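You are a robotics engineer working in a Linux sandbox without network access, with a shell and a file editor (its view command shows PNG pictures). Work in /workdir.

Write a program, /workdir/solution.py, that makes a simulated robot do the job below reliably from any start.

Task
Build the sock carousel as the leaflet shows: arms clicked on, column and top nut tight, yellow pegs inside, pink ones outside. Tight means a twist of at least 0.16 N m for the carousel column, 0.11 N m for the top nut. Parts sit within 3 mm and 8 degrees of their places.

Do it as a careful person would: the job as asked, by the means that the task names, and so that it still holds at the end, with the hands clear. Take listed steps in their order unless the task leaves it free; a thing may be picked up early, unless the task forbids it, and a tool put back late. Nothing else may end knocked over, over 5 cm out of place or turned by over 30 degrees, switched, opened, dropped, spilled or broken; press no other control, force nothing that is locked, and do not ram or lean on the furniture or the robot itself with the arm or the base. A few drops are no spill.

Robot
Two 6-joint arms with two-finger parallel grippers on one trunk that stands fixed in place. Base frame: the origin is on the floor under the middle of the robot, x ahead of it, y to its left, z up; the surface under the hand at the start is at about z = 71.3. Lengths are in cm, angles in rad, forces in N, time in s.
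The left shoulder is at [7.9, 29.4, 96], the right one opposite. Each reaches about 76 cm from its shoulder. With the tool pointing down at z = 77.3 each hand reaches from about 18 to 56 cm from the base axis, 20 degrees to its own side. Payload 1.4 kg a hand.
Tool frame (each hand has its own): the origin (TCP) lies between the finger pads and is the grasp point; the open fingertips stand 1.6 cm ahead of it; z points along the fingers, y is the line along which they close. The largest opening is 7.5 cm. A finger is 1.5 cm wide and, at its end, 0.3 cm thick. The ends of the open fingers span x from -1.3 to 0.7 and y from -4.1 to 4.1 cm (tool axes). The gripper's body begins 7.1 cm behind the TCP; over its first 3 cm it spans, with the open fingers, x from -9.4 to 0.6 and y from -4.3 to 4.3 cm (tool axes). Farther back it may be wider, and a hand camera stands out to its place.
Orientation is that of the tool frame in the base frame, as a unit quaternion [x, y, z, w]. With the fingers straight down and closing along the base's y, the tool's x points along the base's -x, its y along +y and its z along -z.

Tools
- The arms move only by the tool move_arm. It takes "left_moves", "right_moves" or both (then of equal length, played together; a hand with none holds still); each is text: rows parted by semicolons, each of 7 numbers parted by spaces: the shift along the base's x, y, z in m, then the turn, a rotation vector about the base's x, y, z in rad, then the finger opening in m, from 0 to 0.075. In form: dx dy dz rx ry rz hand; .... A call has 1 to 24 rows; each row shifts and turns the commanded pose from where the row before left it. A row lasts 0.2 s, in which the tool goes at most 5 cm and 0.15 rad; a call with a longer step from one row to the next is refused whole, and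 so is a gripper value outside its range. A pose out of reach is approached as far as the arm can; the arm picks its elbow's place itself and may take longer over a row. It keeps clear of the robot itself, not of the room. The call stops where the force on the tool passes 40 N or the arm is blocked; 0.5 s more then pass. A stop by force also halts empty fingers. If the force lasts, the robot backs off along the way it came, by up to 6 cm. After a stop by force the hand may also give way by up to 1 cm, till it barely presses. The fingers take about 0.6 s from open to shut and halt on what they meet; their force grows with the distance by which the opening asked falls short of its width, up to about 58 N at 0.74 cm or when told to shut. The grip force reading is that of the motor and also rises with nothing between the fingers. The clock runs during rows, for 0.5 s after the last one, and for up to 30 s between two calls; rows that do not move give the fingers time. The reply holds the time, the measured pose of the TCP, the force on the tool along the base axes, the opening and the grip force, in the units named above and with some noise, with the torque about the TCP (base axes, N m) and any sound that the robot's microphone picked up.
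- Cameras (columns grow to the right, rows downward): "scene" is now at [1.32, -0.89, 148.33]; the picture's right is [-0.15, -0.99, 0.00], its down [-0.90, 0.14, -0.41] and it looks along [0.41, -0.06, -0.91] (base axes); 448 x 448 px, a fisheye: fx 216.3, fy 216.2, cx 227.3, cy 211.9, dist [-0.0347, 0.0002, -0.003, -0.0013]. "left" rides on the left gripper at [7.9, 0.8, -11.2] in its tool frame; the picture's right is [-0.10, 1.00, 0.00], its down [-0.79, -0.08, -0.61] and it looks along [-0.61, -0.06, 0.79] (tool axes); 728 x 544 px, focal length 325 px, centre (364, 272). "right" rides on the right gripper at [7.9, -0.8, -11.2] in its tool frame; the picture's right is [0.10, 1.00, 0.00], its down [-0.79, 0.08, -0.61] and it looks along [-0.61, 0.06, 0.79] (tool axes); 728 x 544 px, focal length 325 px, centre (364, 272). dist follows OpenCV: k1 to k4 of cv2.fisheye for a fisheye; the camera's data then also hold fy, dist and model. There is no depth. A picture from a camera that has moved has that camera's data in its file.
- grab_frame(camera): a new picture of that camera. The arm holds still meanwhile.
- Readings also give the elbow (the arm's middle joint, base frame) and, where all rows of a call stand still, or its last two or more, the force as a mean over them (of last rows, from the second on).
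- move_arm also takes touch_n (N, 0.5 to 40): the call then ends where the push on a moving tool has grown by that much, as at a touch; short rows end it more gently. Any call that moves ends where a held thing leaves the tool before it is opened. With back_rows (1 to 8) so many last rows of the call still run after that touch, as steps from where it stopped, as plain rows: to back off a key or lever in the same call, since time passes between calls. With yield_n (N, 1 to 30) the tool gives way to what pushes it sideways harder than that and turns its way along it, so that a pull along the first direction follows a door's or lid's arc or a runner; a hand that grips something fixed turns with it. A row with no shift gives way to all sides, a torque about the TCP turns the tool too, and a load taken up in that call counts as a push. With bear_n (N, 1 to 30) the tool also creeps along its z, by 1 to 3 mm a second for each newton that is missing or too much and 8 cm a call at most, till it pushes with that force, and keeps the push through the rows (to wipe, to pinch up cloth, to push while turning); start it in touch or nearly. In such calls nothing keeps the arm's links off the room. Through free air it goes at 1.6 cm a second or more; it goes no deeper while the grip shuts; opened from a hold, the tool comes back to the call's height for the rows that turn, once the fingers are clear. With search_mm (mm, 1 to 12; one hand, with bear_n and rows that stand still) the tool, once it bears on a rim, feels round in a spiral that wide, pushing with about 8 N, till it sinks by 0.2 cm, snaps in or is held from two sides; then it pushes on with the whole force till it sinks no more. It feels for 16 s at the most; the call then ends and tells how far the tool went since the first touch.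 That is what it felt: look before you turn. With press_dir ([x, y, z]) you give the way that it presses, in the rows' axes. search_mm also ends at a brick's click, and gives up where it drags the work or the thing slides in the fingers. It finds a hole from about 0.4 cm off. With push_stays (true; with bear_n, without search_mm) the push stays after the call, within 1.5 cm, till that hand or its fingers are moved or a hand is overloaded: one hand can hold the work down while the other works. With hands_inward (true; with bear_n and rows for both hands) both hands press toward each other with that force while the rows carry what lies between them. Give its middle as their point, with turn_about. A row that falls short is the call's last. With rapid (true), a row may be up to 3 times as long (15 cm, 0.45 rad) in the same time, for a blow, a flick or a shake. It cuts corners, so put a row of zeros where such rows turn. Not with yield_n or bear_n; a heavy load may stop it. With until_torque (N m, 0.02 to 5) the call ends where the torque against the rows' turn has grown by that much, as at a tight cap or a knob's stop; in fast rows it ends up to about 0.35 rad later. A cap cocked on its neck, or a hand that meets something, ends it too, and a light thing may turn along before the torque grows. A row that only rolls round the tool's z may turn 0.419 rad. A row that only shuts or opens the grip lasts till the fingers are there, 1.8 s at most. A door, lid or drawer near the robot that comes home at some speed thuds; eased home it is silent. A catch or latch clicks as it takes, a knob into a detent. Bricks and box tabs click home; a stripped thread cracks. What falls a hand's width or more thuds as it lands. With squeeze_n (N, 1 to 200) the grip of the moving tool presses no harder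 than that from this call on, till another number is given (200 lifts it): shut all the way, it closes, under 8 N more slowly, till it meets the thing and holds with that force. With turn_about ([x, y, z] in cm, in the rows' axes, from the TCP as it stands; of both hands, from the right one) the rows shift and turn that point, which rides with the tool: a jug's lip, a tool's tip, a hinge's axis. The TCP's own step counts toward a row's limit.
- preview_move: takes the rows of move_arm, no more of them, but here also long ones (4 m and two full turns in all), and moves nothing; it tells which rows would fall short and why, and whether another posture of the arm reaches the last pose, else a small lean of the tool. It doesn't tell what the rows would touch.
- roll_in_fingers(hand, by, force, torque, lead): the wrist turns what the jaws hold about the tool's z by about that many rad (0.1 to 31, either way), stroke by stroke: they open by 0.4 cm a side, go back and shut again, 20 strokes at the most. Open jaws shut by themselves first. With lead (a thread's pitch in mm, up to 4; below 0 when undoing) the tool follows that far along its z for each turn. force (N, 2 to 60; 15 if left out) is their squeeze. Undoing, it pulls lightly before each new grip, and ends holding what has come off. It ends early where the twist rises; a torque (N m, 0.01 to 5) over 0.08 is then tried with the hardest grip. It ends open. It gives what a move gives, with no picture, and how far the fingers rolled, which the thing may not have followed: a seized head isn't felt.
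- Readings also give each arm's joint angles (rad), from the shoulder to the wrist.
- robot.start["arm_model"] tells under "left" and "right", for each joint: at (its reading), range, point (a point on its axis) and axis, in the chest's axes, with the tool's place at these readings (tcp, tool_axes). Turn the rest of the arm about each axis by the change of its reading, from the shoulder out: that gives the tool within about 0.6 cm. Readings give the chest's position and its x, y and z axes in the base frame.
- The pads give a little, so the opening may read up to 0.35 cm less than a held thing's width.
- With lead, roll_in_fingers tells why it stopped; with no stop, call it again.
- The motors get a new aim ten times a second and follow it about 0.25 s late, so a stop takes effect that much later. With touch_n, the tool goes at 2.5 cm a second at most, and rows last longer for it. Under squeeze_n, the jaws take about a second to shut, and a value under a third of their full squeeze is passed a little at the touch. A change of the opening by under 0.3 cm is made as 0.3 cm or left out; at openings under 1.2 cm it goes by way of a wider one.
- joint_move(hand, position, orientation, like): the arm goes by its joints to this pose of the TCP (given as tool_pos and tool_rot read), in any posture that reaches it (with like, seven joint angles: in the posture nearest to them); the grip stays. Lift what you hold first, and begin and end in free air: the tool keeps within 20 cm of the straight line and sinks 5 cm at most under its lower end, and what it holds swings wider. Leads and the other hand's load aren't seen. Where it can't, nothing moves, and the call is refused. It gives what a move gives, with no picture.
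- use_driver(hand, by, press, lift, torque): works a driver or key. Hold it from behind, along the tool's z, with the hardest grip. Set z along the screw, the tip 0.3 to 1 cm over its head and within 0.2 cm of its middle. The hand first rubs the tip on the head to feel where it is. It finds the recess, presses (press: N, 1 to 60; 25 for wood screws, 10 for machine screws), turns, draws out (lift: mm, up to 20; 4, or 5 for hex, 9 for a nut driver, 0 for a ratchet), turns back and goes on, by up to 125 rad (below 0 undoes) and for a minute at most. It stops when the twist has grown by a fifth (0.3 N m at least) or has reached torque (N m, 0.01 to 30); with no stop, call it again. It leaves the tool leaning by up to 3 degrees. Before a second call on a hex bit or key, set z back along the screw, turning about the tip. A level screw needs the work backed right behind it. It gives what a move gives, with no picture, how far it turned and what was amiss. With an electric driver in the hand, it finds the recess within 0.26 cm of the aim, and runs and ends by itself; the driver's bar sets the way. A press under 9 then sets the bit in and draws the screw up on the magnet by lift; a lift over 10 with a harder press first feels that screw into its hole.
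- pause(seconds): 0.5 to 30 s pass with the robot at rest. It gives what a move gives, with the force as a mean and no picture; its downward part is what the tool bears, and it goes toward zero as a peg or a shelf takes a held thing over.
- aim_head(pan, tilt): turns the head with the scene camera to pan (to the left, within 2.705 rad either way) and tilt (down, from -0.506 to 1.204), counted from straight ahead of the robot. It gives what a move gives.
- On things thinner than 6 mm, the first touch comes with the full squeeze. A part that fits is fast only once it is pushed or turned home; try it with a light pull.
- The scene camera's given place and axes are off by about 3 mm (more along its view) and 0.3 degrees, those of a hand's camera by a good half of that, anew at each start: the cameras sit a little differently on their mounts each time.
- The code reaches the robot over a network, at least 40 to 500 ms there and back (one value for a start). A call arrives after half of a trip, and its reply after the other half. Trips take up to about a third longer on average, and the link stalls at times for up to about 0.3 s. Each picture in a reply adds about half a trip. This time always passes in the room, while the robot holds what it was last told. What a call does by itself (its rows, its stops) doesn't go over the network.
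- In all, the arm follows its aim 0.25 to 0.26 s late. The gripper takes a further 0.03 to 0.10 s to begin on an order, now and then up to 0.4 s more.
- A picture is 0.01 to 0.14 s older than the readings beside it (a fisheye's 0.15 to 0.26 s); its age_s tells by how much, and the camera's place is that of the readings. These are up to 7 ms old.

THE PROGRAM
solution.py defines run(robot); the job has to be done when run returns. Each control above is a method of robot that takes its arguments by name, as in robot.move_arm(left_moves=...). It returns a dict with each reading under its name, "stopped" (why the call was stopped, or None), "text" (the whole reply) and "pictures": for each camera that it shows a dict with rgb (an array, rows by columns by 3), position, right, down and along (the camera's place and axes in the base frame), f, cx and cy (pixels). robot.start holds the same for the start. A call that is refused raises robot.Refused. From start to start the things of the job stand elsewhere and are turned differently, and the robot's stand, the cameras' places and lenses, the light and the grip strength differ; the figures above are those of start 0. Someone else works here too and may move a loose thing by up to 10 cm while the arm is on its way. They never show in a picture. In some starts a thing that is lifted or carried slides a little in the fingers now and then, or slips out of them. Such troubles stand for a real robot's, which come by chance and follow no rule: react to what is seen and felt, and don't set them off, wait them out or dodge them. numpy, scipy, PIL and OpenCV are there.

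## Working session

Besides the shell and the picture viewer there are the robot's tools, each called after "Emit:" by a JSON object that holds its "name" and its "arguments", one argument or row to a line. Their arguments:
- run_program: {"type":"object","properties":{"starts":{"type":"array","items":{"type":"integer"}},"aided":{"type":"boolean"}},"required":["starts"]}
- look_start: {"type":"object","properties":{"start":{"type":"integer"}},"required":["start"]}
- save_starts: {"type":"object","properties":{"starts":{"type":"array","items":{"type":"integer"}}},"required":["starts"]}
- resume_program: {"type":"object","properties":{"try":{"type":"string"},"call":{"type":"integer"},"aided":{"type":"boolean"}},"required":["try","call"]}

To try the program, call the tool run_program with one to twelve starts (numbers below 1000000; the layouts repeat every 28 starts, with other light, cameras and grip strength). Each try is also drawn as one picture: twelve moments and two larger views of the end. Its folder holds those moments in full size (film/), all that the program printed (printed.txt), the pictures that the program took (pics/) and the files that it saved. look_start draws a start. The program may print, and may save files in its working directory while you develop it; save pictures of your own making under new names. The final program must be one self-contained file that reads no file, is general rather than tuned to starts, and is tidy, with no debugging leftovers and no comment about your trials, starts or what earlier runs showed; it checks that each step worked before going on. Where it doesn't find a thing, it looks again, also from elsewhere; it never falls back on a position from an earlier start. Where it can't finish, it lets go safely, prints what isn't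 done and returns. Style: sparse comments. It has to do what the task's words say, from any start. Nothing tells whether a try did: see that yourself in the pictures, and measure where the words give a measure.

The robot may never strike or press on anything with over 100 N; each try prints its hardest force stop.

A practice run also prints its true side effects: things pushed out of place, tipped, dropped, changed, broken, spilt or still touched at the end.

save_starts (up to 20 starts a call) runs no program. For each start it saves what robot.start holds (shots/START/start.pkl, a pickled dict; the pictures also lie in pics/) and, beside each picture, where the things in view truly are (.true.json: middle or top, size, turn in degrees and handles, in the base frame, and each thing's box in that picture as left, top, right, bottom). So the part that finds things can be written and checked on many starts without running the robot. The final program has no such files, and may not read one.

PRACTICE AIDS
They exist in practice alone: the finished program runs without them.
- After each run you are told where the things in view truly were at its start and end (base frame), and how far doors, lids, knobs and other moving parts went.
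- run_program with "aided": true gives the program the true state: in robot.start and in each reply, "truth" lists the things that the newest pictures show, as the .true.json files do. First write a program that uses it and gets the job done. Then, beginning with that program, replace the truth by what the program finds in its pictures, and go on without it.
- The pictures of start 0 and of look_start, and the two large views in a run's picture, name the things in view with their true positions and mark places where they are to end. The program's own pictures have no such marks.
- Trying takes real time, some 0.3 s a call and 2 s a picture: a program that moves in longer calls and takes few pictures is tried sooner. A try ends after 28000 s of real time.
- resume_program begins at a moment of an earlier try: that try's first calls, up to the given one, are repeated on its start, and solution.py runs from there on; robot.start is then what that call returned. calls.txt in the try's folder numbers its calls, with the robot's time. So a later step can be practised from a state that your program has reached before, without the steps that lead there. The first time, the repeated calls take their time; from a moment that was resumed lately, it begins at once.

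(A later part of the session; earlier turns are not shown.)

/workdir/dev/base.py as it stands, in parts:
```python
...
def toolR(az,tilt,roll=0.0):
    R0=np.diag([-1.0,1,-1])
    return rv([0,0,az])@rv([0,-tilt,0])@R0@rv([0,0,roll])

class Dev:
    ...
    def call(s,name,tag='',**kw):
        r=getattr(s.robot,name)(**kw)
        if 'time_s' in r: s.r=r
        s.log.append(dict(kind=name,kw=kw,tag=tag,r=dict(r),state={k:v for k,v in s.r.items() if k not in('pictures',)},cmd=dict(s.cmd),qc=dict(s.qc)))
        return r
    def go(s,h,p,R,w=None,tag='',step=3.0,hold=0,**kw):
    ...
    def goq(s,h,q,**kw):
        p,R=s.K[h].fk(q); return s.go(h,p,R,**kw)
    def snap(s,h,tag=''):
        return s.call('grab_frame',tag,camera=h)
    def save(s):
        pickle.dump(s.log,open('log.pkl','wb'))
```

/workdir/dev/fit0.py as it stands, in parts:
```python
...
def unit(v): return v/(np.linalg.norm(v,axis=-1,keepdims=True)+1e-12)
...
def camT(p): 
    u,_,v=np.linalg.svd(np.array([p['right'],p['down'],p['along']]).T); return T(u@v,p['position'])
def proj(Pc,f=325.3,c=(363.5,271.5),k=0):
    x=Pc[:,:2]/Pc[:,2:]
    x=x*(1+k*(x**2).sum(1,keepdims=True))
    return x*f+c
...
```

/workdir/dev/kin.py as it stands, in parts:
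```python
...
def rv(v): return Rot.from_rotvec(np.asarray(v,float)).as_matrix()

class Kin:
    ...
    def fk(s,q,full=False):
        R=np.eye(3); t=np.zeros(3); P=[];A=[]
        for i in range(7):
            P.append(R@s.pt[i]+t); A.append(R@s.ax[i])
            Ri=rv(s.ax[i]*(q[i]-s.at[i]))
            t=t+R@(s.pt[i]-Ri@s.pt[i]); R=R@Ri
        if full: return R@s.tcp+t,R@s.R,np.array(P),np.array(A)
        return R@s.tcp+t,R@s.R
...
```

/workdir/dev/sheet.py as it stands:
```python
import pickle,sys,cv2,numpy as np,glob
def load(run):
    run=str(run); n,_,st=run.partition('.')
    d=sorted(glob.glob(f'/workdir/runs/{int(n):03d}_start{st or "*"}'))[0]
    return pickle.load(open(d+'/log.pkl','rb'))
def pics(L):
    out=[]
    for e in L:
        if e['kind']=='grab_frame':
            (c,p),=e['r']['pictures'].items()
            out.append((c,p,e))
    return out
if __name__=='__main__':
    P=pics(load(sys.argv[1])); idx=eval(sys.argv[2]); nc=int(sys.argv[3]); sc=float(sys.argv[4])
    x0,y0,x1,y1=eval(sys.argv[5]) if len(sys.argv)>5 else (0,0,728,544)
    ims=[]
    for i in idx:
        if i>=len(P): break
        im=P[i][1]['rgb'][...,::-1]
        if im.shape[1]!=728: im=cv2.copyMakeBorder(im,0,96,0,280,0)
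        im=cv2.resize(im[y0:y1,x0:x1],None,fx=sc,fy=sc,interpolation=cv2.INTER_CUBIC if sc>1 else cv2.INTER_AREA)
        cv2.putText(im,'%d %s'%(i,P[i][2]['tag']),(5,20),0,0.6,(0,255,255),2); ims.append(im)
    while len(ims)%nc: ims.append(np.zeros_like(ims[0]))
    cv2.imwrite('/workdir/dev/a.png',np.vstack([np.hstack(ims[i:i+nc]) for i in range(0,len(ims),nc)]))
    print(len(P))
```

```bash
cd /workdir; sed -i 's/^        C,H,good,n=refine(h,p,e\[.r.\]\[.truth.\],C)/        try: C,H,good,n=refine(h,p,e["r"]["truth"],C)\n        except Exception: continue/' dev/pnp.py; export OMP_NUM_THREADS=1; (python3 dev/pnp.py 7.17 >/dev/null & python3 dev/pnp.py 6 >/dev/null; wait)
cat > dev/calfit.py <<'E'
import sys; sys.path.insert(0,'/workdir/dev')
from ba0 import *
from kin import Kin
from scipy.optimize import least_squares
ID=[0,1,3,4,5,6]
def grav(K,q):
    p,R,P,A=K.fk(q,True)
    coms=[((P[1]+P[3])/2,1.3,1),((P[3]+P[4])/2,0.9,3),((P[4]+P[5])/2,0.4,4),(P[6],0.4,5),((P[6]*0.6+p*0.4),0.7,6)]
    tau=np.zeros(7)
    for c,m,last in coms:
        for j in range(last+1): tau[j]+=A[j]@np.cross((c-P[j])/100,[0,0,-9.81*m])
    return tau[ID]
def lg(M): return np.r_[M[:3,3],Rot.from_matrix(M[:3,:3]).as_rotvec()]
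def data(run,h):
    V,am=pickle.load(open(f'dev/pnp{run}.pkl','rb'))
    K=Kin(am[h],np.array([0,0,96.])); out=[]
    for v in V:
        if v['h']!=h or v['good']<0.6 or v['n']<150: continue
        st=v['state']; q=np.array(st[h+'_joint angles']); p,R,P,A=K.fk(q,True)
        Tt=T(R,p); E=v['C']@np.linalg.inv(v['C0'])
        e=np.r_[ap(E,p[None])[0]-p,Rot.from_matrix(E[:3,:3]).as_rotvec()]
        J=np.vstack([np.cross(A,p-P).T,A.T])[:,ID]
        Rc=v['C'][:3,:3]; r=p-v['C'][:3,3]; sk=np.array([[0,-r[2],r[1]],[r[2],0,-r[0]],[-r[1],r[0],0]])
        B=np.block([[Rc,-sk@Rc],[np.zeros((3,3)),Rc]])
        cov=B@np.linalg.inv(v['H'])@B.T*1.0
        out.append(dict(q=q,p=p,R=R,e=e,J=J,g=grav(K,q),cov=cov,lag=(v['qc']-q)[ID],K=K,P=P,A=A))
    return out
def basis(d,terms):
    cols=[];names=[];sig=[]
    p,R,J,q=d['p'],d['R'],d['J'],d['q'][ID]
    def add(n,c,s): cols.append(c);names.append(n);sig.append(s)
    for j in range(6): add('d%d'%j,J[:,j],0.05)
    if 'base' in terms:
        for k in range(3): add('bt%d'%k,np.r_[np.eye(3)[k],0,0,0],1.0)
        for k in range(2): add('br%d'%k,np.r_[np.cross(np.eye(3)[k],p-d['P'][0]),np.eye(3)[k]],0.03)
    for k in range(3): add('tt%d'%k,np.r_[R[:,k],0,0,0],0.3 if 'tool' not in terms else 1)
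    for k in range(3): add('tr%d'%k,np.r_[0,0,0,R[:,k]],0.004 if 'tool' not in terms else 0.05)
    if 'grav' in terms:
        for j in (1,2,3,4,5): add('g%d'%j,J[:,j]*d['g'][j],0.02)
    if 'lag' in terms:
        for j in range(6): add('l%d'%j,J[:,j]*np.tanh(d['lag'][j]/0.003),0.01)
    if 'gsign' in terms:
        for j in (3,4,5): add('s%d'%j,J[:,j]*np.tanh(d['g'][j]/0.02),0.01)
    if 'scale' in terms:
        for j in range(6): add('k%d'%j,J[:,j]*(q[j]-[0.3,0.6,1.4,0.8,1.57,0][j]),0.03)
    if 'dh' in terms:
        for j in (1,3,4,5):
            a=d['A'][j]; u=unit(np.cross(a,(d['P'][j+1+(j==1)]-d['P'][j]) if j<5 else d['A'][6])); w=np.cross(a,u)
            for nm,x in(('u',u),('w',w)):
                add('r%s%d'%(nm,j),np.r_[np.cross(x,p-d['P'][j]),x],0.01); add('t%s%d'%(nm,j),np.r_[x,0,0,0],0.3)
    return np.array(cols).T,names,np.array(sig)
if __name__=='__main__':
 for run in ('7.1','7.10','7.17'):
  for h in('left','right'):
    D=data(run,h); print(run,h,len(D),'raw',np.mean([d['e'] for d in D],0)*[1,1,1,57,57,57],np.std([d['e'] for d in D],0)*[1,1,1,57,57,57])
    for terms in ((),('tool',),('base',),('tool','base'),('tool','base','grav'),('tool','base','grav','lag'),('tool','base','grav','lag','gsign'),('tool','base','grav','lag','scale'),('tool','base','grav','lag','dh')):
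        Bs=[basis(d,terms) for d in D]; sig=Bs[0][2]; w=np.ones(len(D))
        for it in range(4):
            H=np.diag(1/sig**2); g=0
            for d,(B,_,_),ww in zip(D,Bs,w):
                Wm=ww*np.linalg.inv(d['cov']+np.diag([0.05**2]*3+[0.002**2]*3)); H=H+B.T@Wm@B; g=g+B.T@Wm@d['e']
            x=np.linalg.solve(H,g); r=np.array([d['e']-B@x for d,(B,_,_) in zip(D,Bs)])
            m=np.linalg.norm(r*[1,1,1,25,25,25],axis=1); w=1/(1+(m/(2*np.median(m)))**4)
        print('  ',terms,1.48*np.median(np.abs(r),0)*[1,1,1,57,57,57])
        if terms in(('tool','base','grav','lag'),): print('      ',{n:round(float(v),3) for n,v in zip(Bs[0][1],x)})
E
python3 dev/calfit.py
```

```text
7.1 left 35 raw [-0.079 -0.468 -0.413 -0.463 -1.735 -1.055] [0.139 0.209 0.267 0.242 0.332 0.171]
   () [0.163 0.128 0.274 0.3   0.415 0.221]
   ('tool',) [0.163 0.128 0.274 0.301 0.414 0.221]
   ('base',) [0.127 0.081 0.052 0.183 0.123 0.109]
   ('tool', 'base') [0.128 0.08  0.052 0.181 0.119 0.108]
   ('tool', 'base', 'grav') [0.121 0.075 0.069 0.152 0.108 0.101]
   ('tool', 'base', 'grav', 'lag') [0.069 0.041 0.041 0.124 0.136 0.107]
       {'d0': -0.0, 'd1': 0.003, 'd2': 0.002, 'd3': -0.029, 'd4': -0.002, 'd5': -0.01, 'bt0': -0.648, 'bt1': -0.063, 'bt2': -0.328, 'br0': 0.002, 'br1': -0.024, 'tt0': -0.188, 'tt1': 0.096, 'tt2': 0.055, 'tr0': 0.002, 'tr1': 0.0, 'tr2': 0.009, 'g1': 0.001, 'g2': 0.0, 'g3': 0.004, 'g4': 0.013, 'g5': 0.001, 'l0': -0.002, 'l1': -0.001, 'l2': -0.0, 'l3': -0.001, 'l4': -0.001, 'l5': -0.002}
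   ('tool', 'base', 'grav', 'lag', 'gsign') [0.069 0.033 0.042 0.124 0.137 0.091]
   ('tool', 'base', 'grav', 'lag', 'scale') [0.067 0.046 0.039 0.104 0.127 0.101]
   ('tool', 'base', 'grav', 'lag', 'dh') [0.068 0.051 0.032 0.141 0.121 0.094]
7.1 right 35 raw [ 0.174 -0.103 -0.133 -1.855 -0.722  0.578] [0.136 0.144 0.112 0.219 0.616 0.361]
   () [0.073 0.139 0.065 0.244 0.259 0.216]
   ('tool',) [0.073 0.138 0.065 0.25  0.263 0.214]
   ('base',) [0.08  0.071 0.031 0.14  0.198 0.106]
   ('tool', 'base') [0.079 0.071 0.031 0.142 0.2   0.106]
   ('tool', 'base', 'grav') [0.077 0.076 0.028 0.089 0.154 0.127]
   ('tool', 'base', 'grav', 'lag') [0.069 0.059 0.022 0.086 0.148 0.13 ]
       {'d0': 0.009, 'd1': -0.001, 'd2': 0.006, 'd3': 0.003, 'd4': 0.028, 'd5': -0.003, 'bt0': 0.24, 'bt1': 0.176, 'bt2': -0.018, 'br0': -0.0, 'br1': -0.012, 'tt0': -0.086, 'tt1': -0.087, 'tt2': 0.154, 'tr0': 0.003, 'tr1': 0.001, 'tr2': -0.002, 'g1': 0.001, 'g2': -0.0, 'g3': 0.009, 'g4': 0.015, 'g5': 0.0, 'l0': -0.002, 'l1': -0.001, 'l2': -0.0, 'l3': -0.001, 'l4': -0.001, 'l5': -0.001}
   ('tool', 'base', 'grav', 'lag', 'gsign') [0.073 0.055 0.022 0.088 0.138 0.131]
   ('tool', 'base', 'grav', 'lag', 'scale') [0.075 0.055 0.021 0.082 0.125 0.08 ]
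   ('tool', 'base', 'grav', 'lag', 'dh') [0.067 0.053 0.03  0.087 0.127 0.109]
7.10 left 35 raw [-0.619 -0.72   0.233 -2.605 -1.512 -0.784] [0.206 0.269 0.24  0.598 0.832 0.364]
   () [0.211 0.265 0.231 0.289 0.351 0.353]
   ('tool',) [0.211 0.266 0.231 0.291 0.35  0.354]
   ('base',) [0.113 0.112 0.069 0.283 0.179 0.304]
   ('tool', 'base') [0.114 0.111 0.069 0.284 0.177 0.305]
   ('tool', 'base', 'grav') [0.107 0.116 0.081 0.194 0.147 0.279]
   ('tool', 'base', 'grav', 'lag') [0.056 0.074 0.055 0.185 0.146 0.146]
       {'d0': -0.002, 'd1': -0.024, 'd2': 0.004, 'd3': -0.044, 'd4': -0.019, 'd5': -0.008, 'bt0': -1.091, 'bt1': 0.088, 'bt2': -0.312, 'br0': 0.002, 'br1': -0.004, 'tt0': 0.026, 'tt1': -0.064, 'tt2': -0.203, 'tr0': -0.001, 'tr1': -0.002, 'tr2': 0.008, 'g1': 0.001, 'g2': 0.0, 'g3': 0.005, 'g4': 0.027, 'g5': 0.001, 'l0': -0.002, 'l1': -0.001, 'l2': 0.0, 'l3': -0.002, 'l4': -0.001, 'l5': -0.004}
   ('tool', 'base', 'grav', 'lag', 'gsign') [0.055 0.071 0.056 0.2   0.115 0.154]
   ('tool', 'base', 'grav', 'lag', 'scale') [0.051 0.059 0.06  0.183 0.137 0.096]
   ('tool', 'base', 'grav', 'lag', 'dh') [0.056 0.044 0.069 0.202 0.14  0.122]
7.10 right 34 raw [-0.024  0.334 -0.068  1.104 -1.56  -3.76 ] [0.356 0.28  0.285 0.911 0.584 0.354]
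   () [0.257 0.166 0.21  0.337 0.472 0.303]
   ('tool',) [0.257 0.164 0.21  0.341 0.471 0.302]
   ('base',) [0.07  0.082 0.051 0.164 0.243 0.304]
   ('tool', 'base') [0.068 0.083 0.051 0.166 0.24  0.302]
   ('tool', 'base', 'grav') [0.07  0.075 0.05  0.128 0.206 0.343]
   ('tool', 'base', 'grav', 'lag') [0.059 0.054 0.045 0.101 0.186 0.106]
       {'d0': -0.003, 'd1': 0.016, 'd2': -0.001, 'd3': -0.038, 'd4': -0.005, 'd5': 0.035, 'bt0': -0.781, 'bt1': -0.297, 'bt2': 0.209, 'br0': 0.002, 'br1': -0.023, 'tt0': -0.213, 'tt1': 0.258, 'tt2': 0.284, 'tr0': 0.003, 'tr1': 0.003, 'tr2': 0.032, 'g1': 0.001, 'g2': 0.0, 'g3': 0.008, 'g4': 0.018, 'g5': -0.001, 'l0': -0.003, 'l1': -0.0, 'l2': 0.0, 'l3': -0.001, 'l4': -0.002, 'l5': -0.004}
   ('tool', 'base', 'grav', 'lag', 'gsign') [0.053 0.05  0.048 0.111 0.173 0.104]
   ('tool', 'base', 'grav', 'lag', 'scale') [0.049 0.046 0.049 0.099 0.156 0.103]
   ('tool', 'base', 'grav', 'lag', 'dh') [0.051 0.045 0.042 0.093 0.149 0.095]
7.17 left 29 raw [-0.367 -0.619 -0.171 -1.657 -0.496  1.113] [0.269 0.2   0.276 0.243 0.502 0.372]
   () [0.14  0.144 0.274 0.215 0.473 0.293]
   ('tool',) [0.141 0.144 0.274 0.216 0.469 0.295]
   ('base',) [0.139 0.091 0.075 0.228 0.227 0.212]
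   ('tool', 'base') [0.14  0.09  0.075 0.229 0.227 0.213]
   ('tool', 'base', 'grav') [0.146 0.09  0.078 0.162 0.224 0.212]
   ('tool', 'base', 'grav', 'lag') [0.084 0.075 0.047 0.101 0.215 0.106]
       {'d0': -0.006, 'd1': -0.009, 'd2': -0.003, 'd3': -0.04, 'd4': -0.027, 'd5': 0.009, 'bt0': -0.76, 'bt1': 0.173, 'bt2': -0.054, 'br0': 0.006, 'br1': -0.013, 'tt0': -0.317, 'tt1': -0.087, 'tt2': -0.049, 'tr0': -0.002, 'tr1': 0.001, 'tr2': -0.008, 'g1': 0.001, 'g2': 0.002, 'g3': 0.003, 'g4': 0.017, 'g5': 0.001, 'l0': -0.003, 'l1': -0.001, 'l2': -0.005, 'l3': -0.001, 'l4': -0.001, 'l5': -0.002}
   ('tool', 'base', 'grav', 'lag', 'gsign') [0.086 0.082 0.045 0.107 0.21  0.092]
   ('tool', 'base', 'grav', 'lag', 'scale') [0.076 0.067 0.037 0.113 0.188 0.111]
   ('tool', 'base', 'grav', 'lag', 'dh') [0.071 0.062 0.034 0.117 0.15  0.115]
7.17 right 28 raw [-0.067  0.503  0.155  0.371 -3.695 -0.57 ] [0.307 0.477 0.335 1.455 0.539 0.323]
   () [0.316 0.407 0.262 0.327 0.464 0.184]
   ('tool',) [0.318 0.406 0.26  0.331 0.463 0.185]
   ('base',) [0.071 0.089 0.053 0.172 0.276 0.183]
   ('tool', 'base') [0.07  0.089 0.053 0.172 0.279 0.184]
   ('tool', 'base', 'grav') [0.061 0.074 0.037 0.154 0.231 0.176]
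   ('tool', 'base', 'grav', 'lag') [0.063 0.061 0.041 0.135 0.205 0.13 ]
       {'d0': 0.011, 'd1': -0.005, 'd2': -0.002, 'd3': -0.054, 'd4': 0.027, 'd5': 0.009, 'bt0': -1.403, 'bt1': -0.075, 'bt2': -0.089, 'br0': 0.004, 'br1': -0.005, 'tt0': -0.122, 'tt1': 0.029, 'tt2': 0.149, 'tr0': 0.002, 'tr1': -0.001, 'tr2': 0.009, 'g1': 0.001, 'g2': -0.001, 'g3': 0.008, 'g4': 0.016, 'g5': 0.0, 'l0': -0.002, 'l1': -0.0, 'l2': -0.0, 'l3': -0.001, 'l4': -0.001, 'l5': -0.001}
   ('tool', 'base', 'grav', 'lag', 'gsign') [0.067 0.067 0.04  0.158 0.227 0.13 ]
   ('tool', 'base', 'grav', 'lag', 'scale') [0.056 0.06  0.042 0.152 0.168 0.123]
   ('tool', 'base', 'grav', 'lag', 'dh') [0.05  0.04  0.051 0.147 0.187 0.101]
```

```bash
cd /workdir; cat > dev/explore5.py <<'E'
def run(robot):
    D=Dev(robot)
    D.go('left',[30,20,98],toolR(-0.5,0.5))
    D.go('right',[30,-20,93],toolR(0.3,0))
    D.go('left',[32,8,106],toolR(-1.5,1.2),hold=1)
    for az,w in ((0,0.075),(0,0.0),(0.8,0.03),(1.57,0.075),(1.57,0.02),(1.57,0.0),(-1.0,0.075)):
        D.go('right',[32,-16,94],toolR(az,0),w=w,hold=5); D.snap('left','side'); D.snap('right','w%.3f'%w)
    D.go('right',[32,-16,94],toolR(0,0))
    D.go('right',[32,-12,99],toolR(0,0),w=0.02,hold=4); D.snap('left','side')
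    D.go('right',[32,-12,99],toolR(1.57,0),w=0.02,hold=4); D.snap('left','side')
    D.go('right',[32,-14,99],toolR(1.57,0.9),w=0.02,hold=4); D.snap('left','side')
    D.go('right',[32,-20,95],toolR(0,0),w=0.075)
    D.go('left',[30,20,98],toolR(-0.5,0.5))
    for h,p in (('right',[40,-34,88]),('left',[25,2,88])):
      D.go(h,p,toolR(0,0.2))
      for w in (0.075,0.06,0.045,0.03,0.018,0.0):
        D.go(h,p,toolR(0,0.2),w=w,hold=5); D.snap(h,'w%.3f'%w)
    D.save()
E
cat dev/kin.py dev/base.py dev/explore5.py > solution.py
```

```text
(no output)
```

Emit:
{"name": "run_program", "arguments": {
  "starts": [9]
}}

```text
start 9: the program ran to its end; ended at 90 s after 60 calls; force stops 0; side effects: none; picture: runs/008_start9/film.png
truly, at the start (base frame, cm): weighted carousel foot middle [38.4, 6.6, 75.8], turned -110.0 degrees; carousel hub middle [47.4, -26.9, 75.1], turned -98.0 degrees; carousel arm middle [23.8, -11.9, 74.5], turned -73.0 degrees; carousel arm middle [29.3, -12.9, 74.5], turned -93.0 degrees; carousel arm middle [35.2, -17.5, 74.5], turned -100.0 degrees; carousel arm middle [39.9, -15.0, 74.5], turned -92.0 degrees; yellow sock peg middle [49.3, -38.6, 76.6], turned -94.0 degrees; yellow sock peg middle [34.9, -37.9, 76.6], turned -95.0 degrees; yellow sock peg middle [25.4, -19.9, 76.6], turned 44.0 degrees; yellow sock peg middle [23.4, 8.4, 76.6], turned -92.0 degrees; pink sock peg middle [25.8, 1.7, 76.6], turned -21.0 degrees; pink sock peg middle [31.8, -43.0, 76.6], turned -9.0 degrees; pink sock peg middle [32.8, -4.8, 76.6], turned 124.0 degrees; pink sock peg middle [41.5, -39.0, 76.6], turned 180.0 degrees; carousel column middle [48.6, -7.7, 75.6], turned -127.0 degrees; top nut middle [59.0, -40.3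, 75.0], turned 29.0 degrees
truly, at the end (base frame, cm): weighted carousel foot middle [38.4, 6.6, 75.8], turned -110.0 degrees; carousel hub middle [47.4, -26.9, 75.1], turned -98.0 degrees; carousel arm middle [23.8, -11.9, 74.5], turned -73.0 degrees; carousel arm middle [29.3, -12.9, 74.5], turned -93.0 degrees; carousel arm middle [35.2, -17.5, 74.5], turned -100.0 degrees; carousel arm middle [39.9, -15.0, 74.5], turned -92.0 degrees; yellow sock peg middle [49.3, -38.6, 76.6], turned -94.0 degrees; yellow sock peg middle [34.9, -37.9, 76.6], turned -95.0 degrees; yellow sock peg middle [25.4, -19.9, 76.6], turned 44.0 degrees; yellow sock peg middle [23.4, 8.4, 76.6], turned -92.0 degrees; pink sock peg middle [25.8, 1.7, 76.6], turned -21.0 degrees; pink sock peg middle [31.8, -43.0, 76.6], turned -9.0 degrees; pink sock peg middle [32.8, -4.8, 76.6], turned 124.0 degrees; pink sock peg middle [41.5, -39.0, 76.6], turned 180.0 degrees; carousel column middle [48.6, -7.7, 75.6], turned -127.0 degrees; top nut middle [59.0, -40.3, 75.0], turned 29.0 degrees
```

```bash
cd /workdir; cat runs/008*/printed.txt; python3 dev/sheet.py 8 "[0,2,4,6,8,12,14,15,16]" 3 0.9
```

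```text
29
```

View /workdir/dev/a.png

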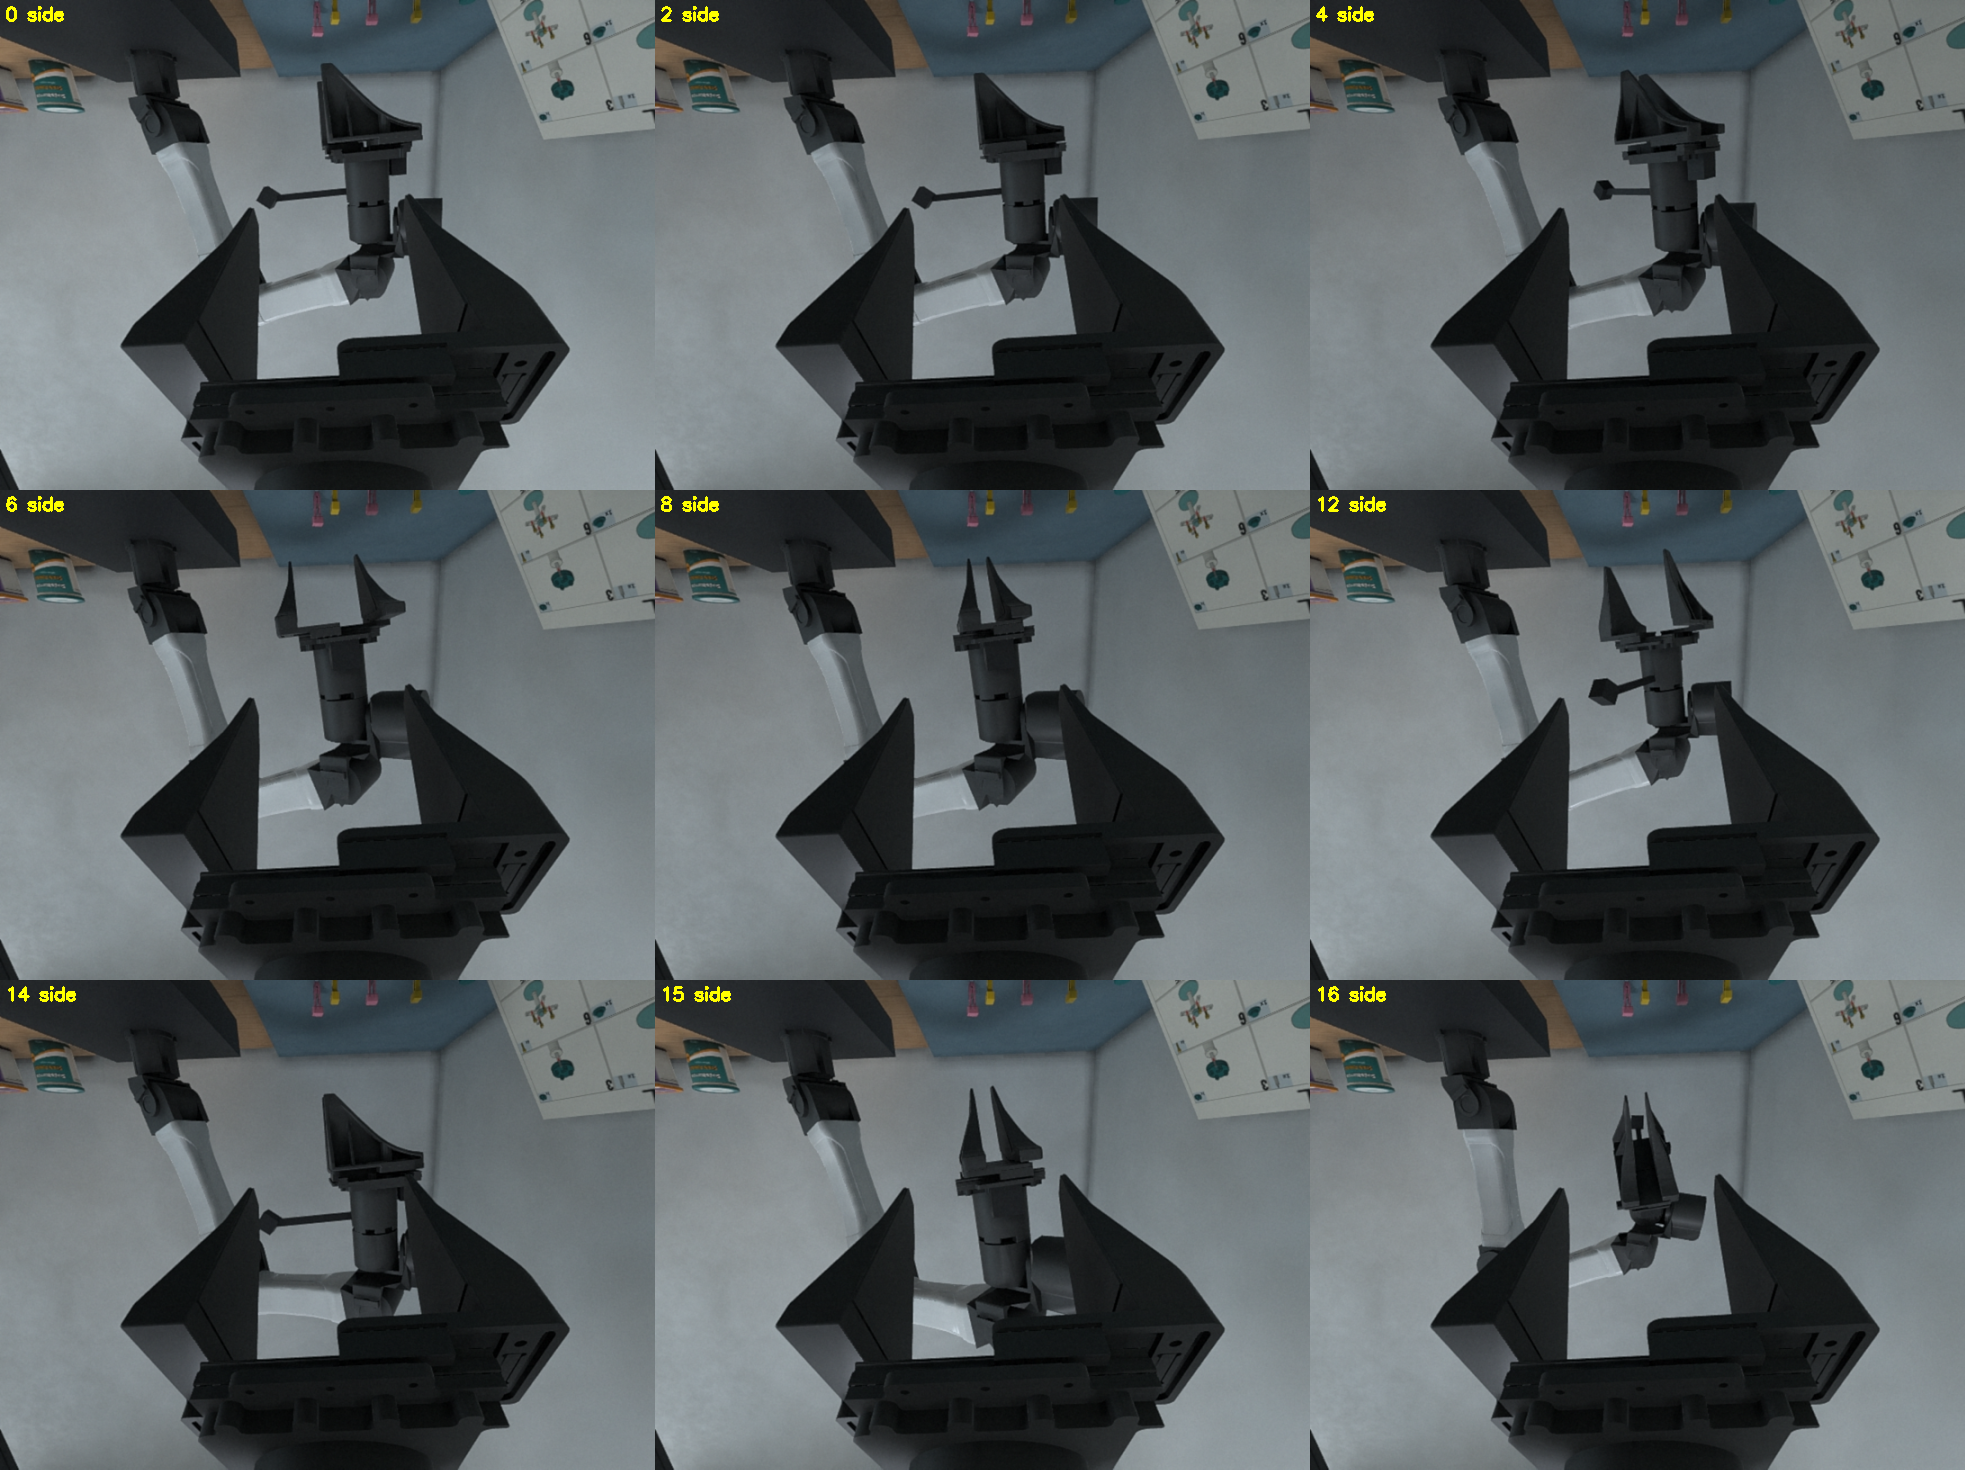

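```bash
cd /workdir; cat > dev/rect.py <<'E'
import sys; sys.path.insert(0,'/workdir/dev')
from calfit import *
P=pics(load(8))
terms=('tool','base','grav','lag')
X={}
for h in('left','right'):
    D=data('6',h); Bs=[basis(d,terms) for d in D]; sig=Bs[0][2]*0.5
    H=np.diag(1/sig**2); g=0
    for d,(B,_,_) in zip(D,Bs):
        Wm=np.linalg.inv(d['cov']+np.diag([0.05**2]*3+[0.002**2]*3)); H=H+B.T@Wm@B; g=g+B.T@Wm@d['e']
    X[h]=(np.linalg.solve(H,g),D[0]['K']); print(h,len(D))
def corr(h,e):
    x,K=X[h]; q=np.array(e['state'][h+'_joint angles']); p,R,Pp,A=K.fk(q,True)
    d=dict(q=q,p=p,R=R,J=np.vstack([np.cross(A,p-Pp).T,A.T])[:,ID],g=grav(K,q),lag=(e['qc'][h]-q)[ID],P=Pp,A=A)
    er=basis(d,terms)[0]@x
    return T(p=p+er[:3])@T(rv(er[3:]))@T(p=-p),T(R,p)
out=[]
for i,ax in((2,0),(6,1),(12,0)):
    h,p,e=P[i]; C=corr('left',e)[0]@camT(p); E,Tt=corr('right',e); M=np.linalg.inv(C)@E@Tt
    k=25; xs=np.arange(-16,14,1/k); zs=np.arange(4,-30,-1/k)[::-1]
    Xg,Zg=np.meshgrid(xs,zs); Pt=np.zeros((Xg.size,3)); Pt[:,ax]=Xg.ravel(); Pt[:,2]=Zg.ravel()
    if ax==1: Pt[:,0]=-1
    u=proj(ap(M,Pt)).reshape(*Xg.shape,2).astype(np.float32)
    im=cv2.remap(p['rgb'][...,::-1].copy(),u[...,0],u[...,1],cv2.INTER_CUBIC); im=(255*(im/255.)**0.5).astype(np.uint8)
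    for x in range(-16,14,2): cv2.line(im,(int((x+16)*k),0),(int((x+16)*k),2000),(0,0,255) if x==0 else (0,180,180),1); cv2.putText(im,str(x),(int((x+16)*k),12),0,.4,(0,0,255))
    for z in range(-30,4,2): cv2.line(im,(0,int((z+30)*k)),(2000,int((z+30)*k)),(0,0,255) if z==0 else (0,180,180),1); cv2.putText(im,str(z),(0,int((z+30)*k)),0,.4,(0,0,255))
    out.append(im)
cv2.imwrite('dev/a.png',np.hstack(out[:2]))
E
python3 dev/rect.py;  cp dev/a.png dev/b.png; python3 dev/sheet.py 8 "[17,18,19,20,21,22,23,25,28]" 3 0.8 "(0,150,728,544)"
```

```text
left 4
right 13
29
```

View /workdir/dev/b.png

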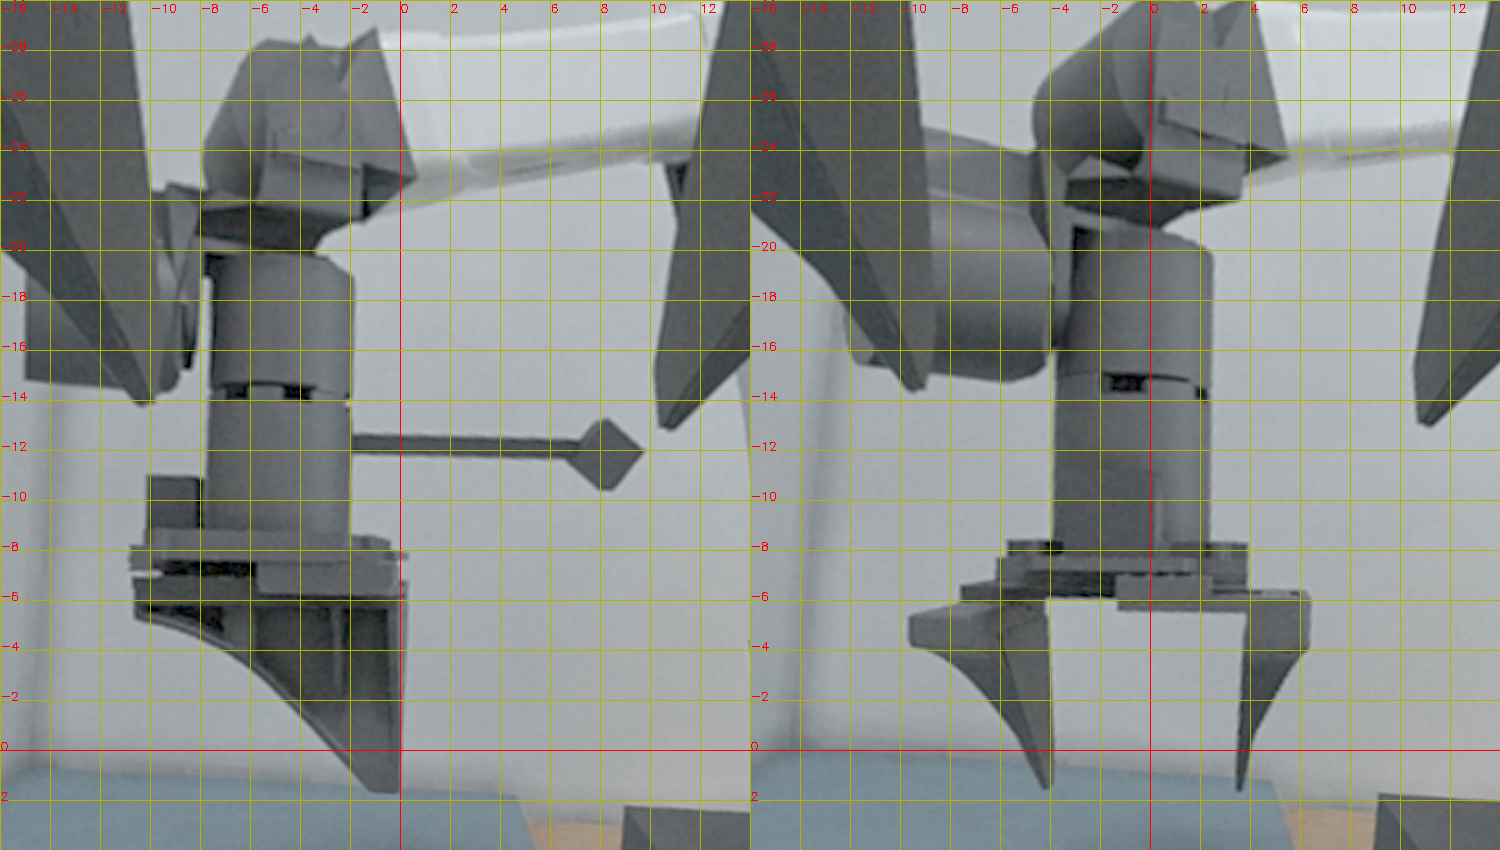

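View /workdir/dev/a.png

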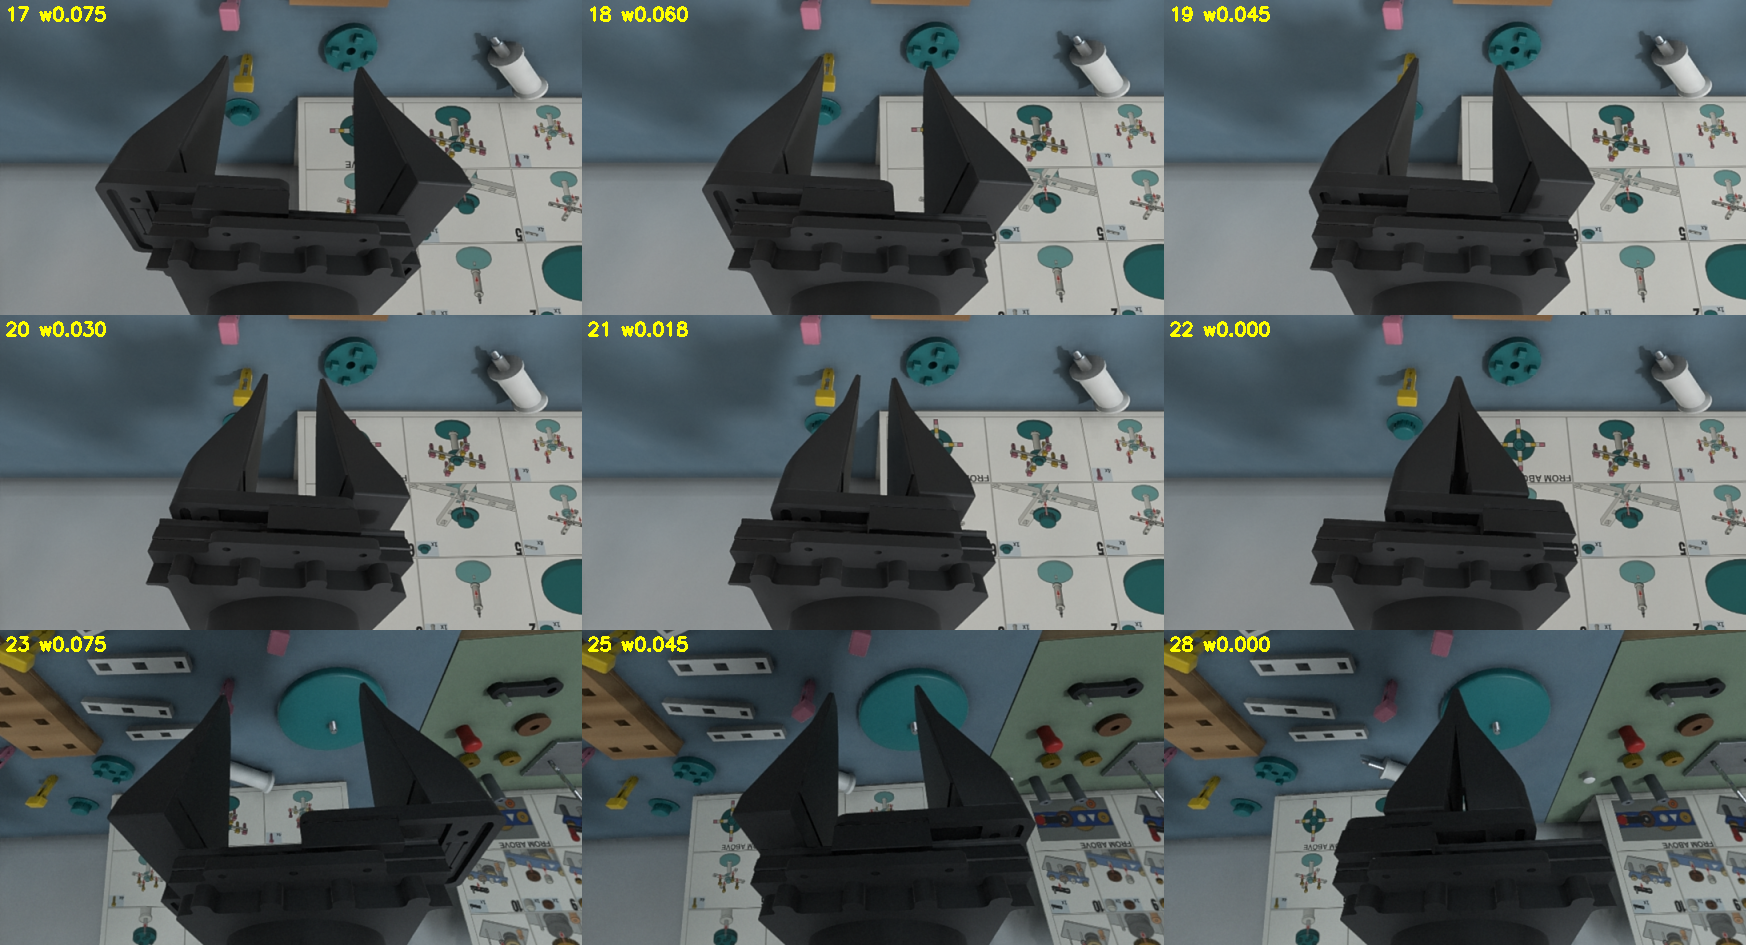

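```bash
cd /workdir; cat > dev/explore6.py <<'E'
def run(robot):
    D=Dev(robot)
    for h in ('left','right'):
        q0=D.q(h); q1=np.array([q0[0],-0.15,0,1.8,1.49,1.57,0]); q2=q1.copy(); q2[0]=-1.2
        D.goq(h,q1)
        for t in (0.33,0.66,1): D.goq(h,q1+(q2-q1)*t)
    r=D.call('aim_head',pan=-0.1,tilt=0.95); print(list(r['pictures']))
    D.snap('scene')
    D.call('aim_head',pan=-0.45,tilt=0.95)
    D.snap('scene')
    D.save()
E
cat dev/kin.py dev/base.py dev/explore6.py > solution.py
```

```text
(no output)
```

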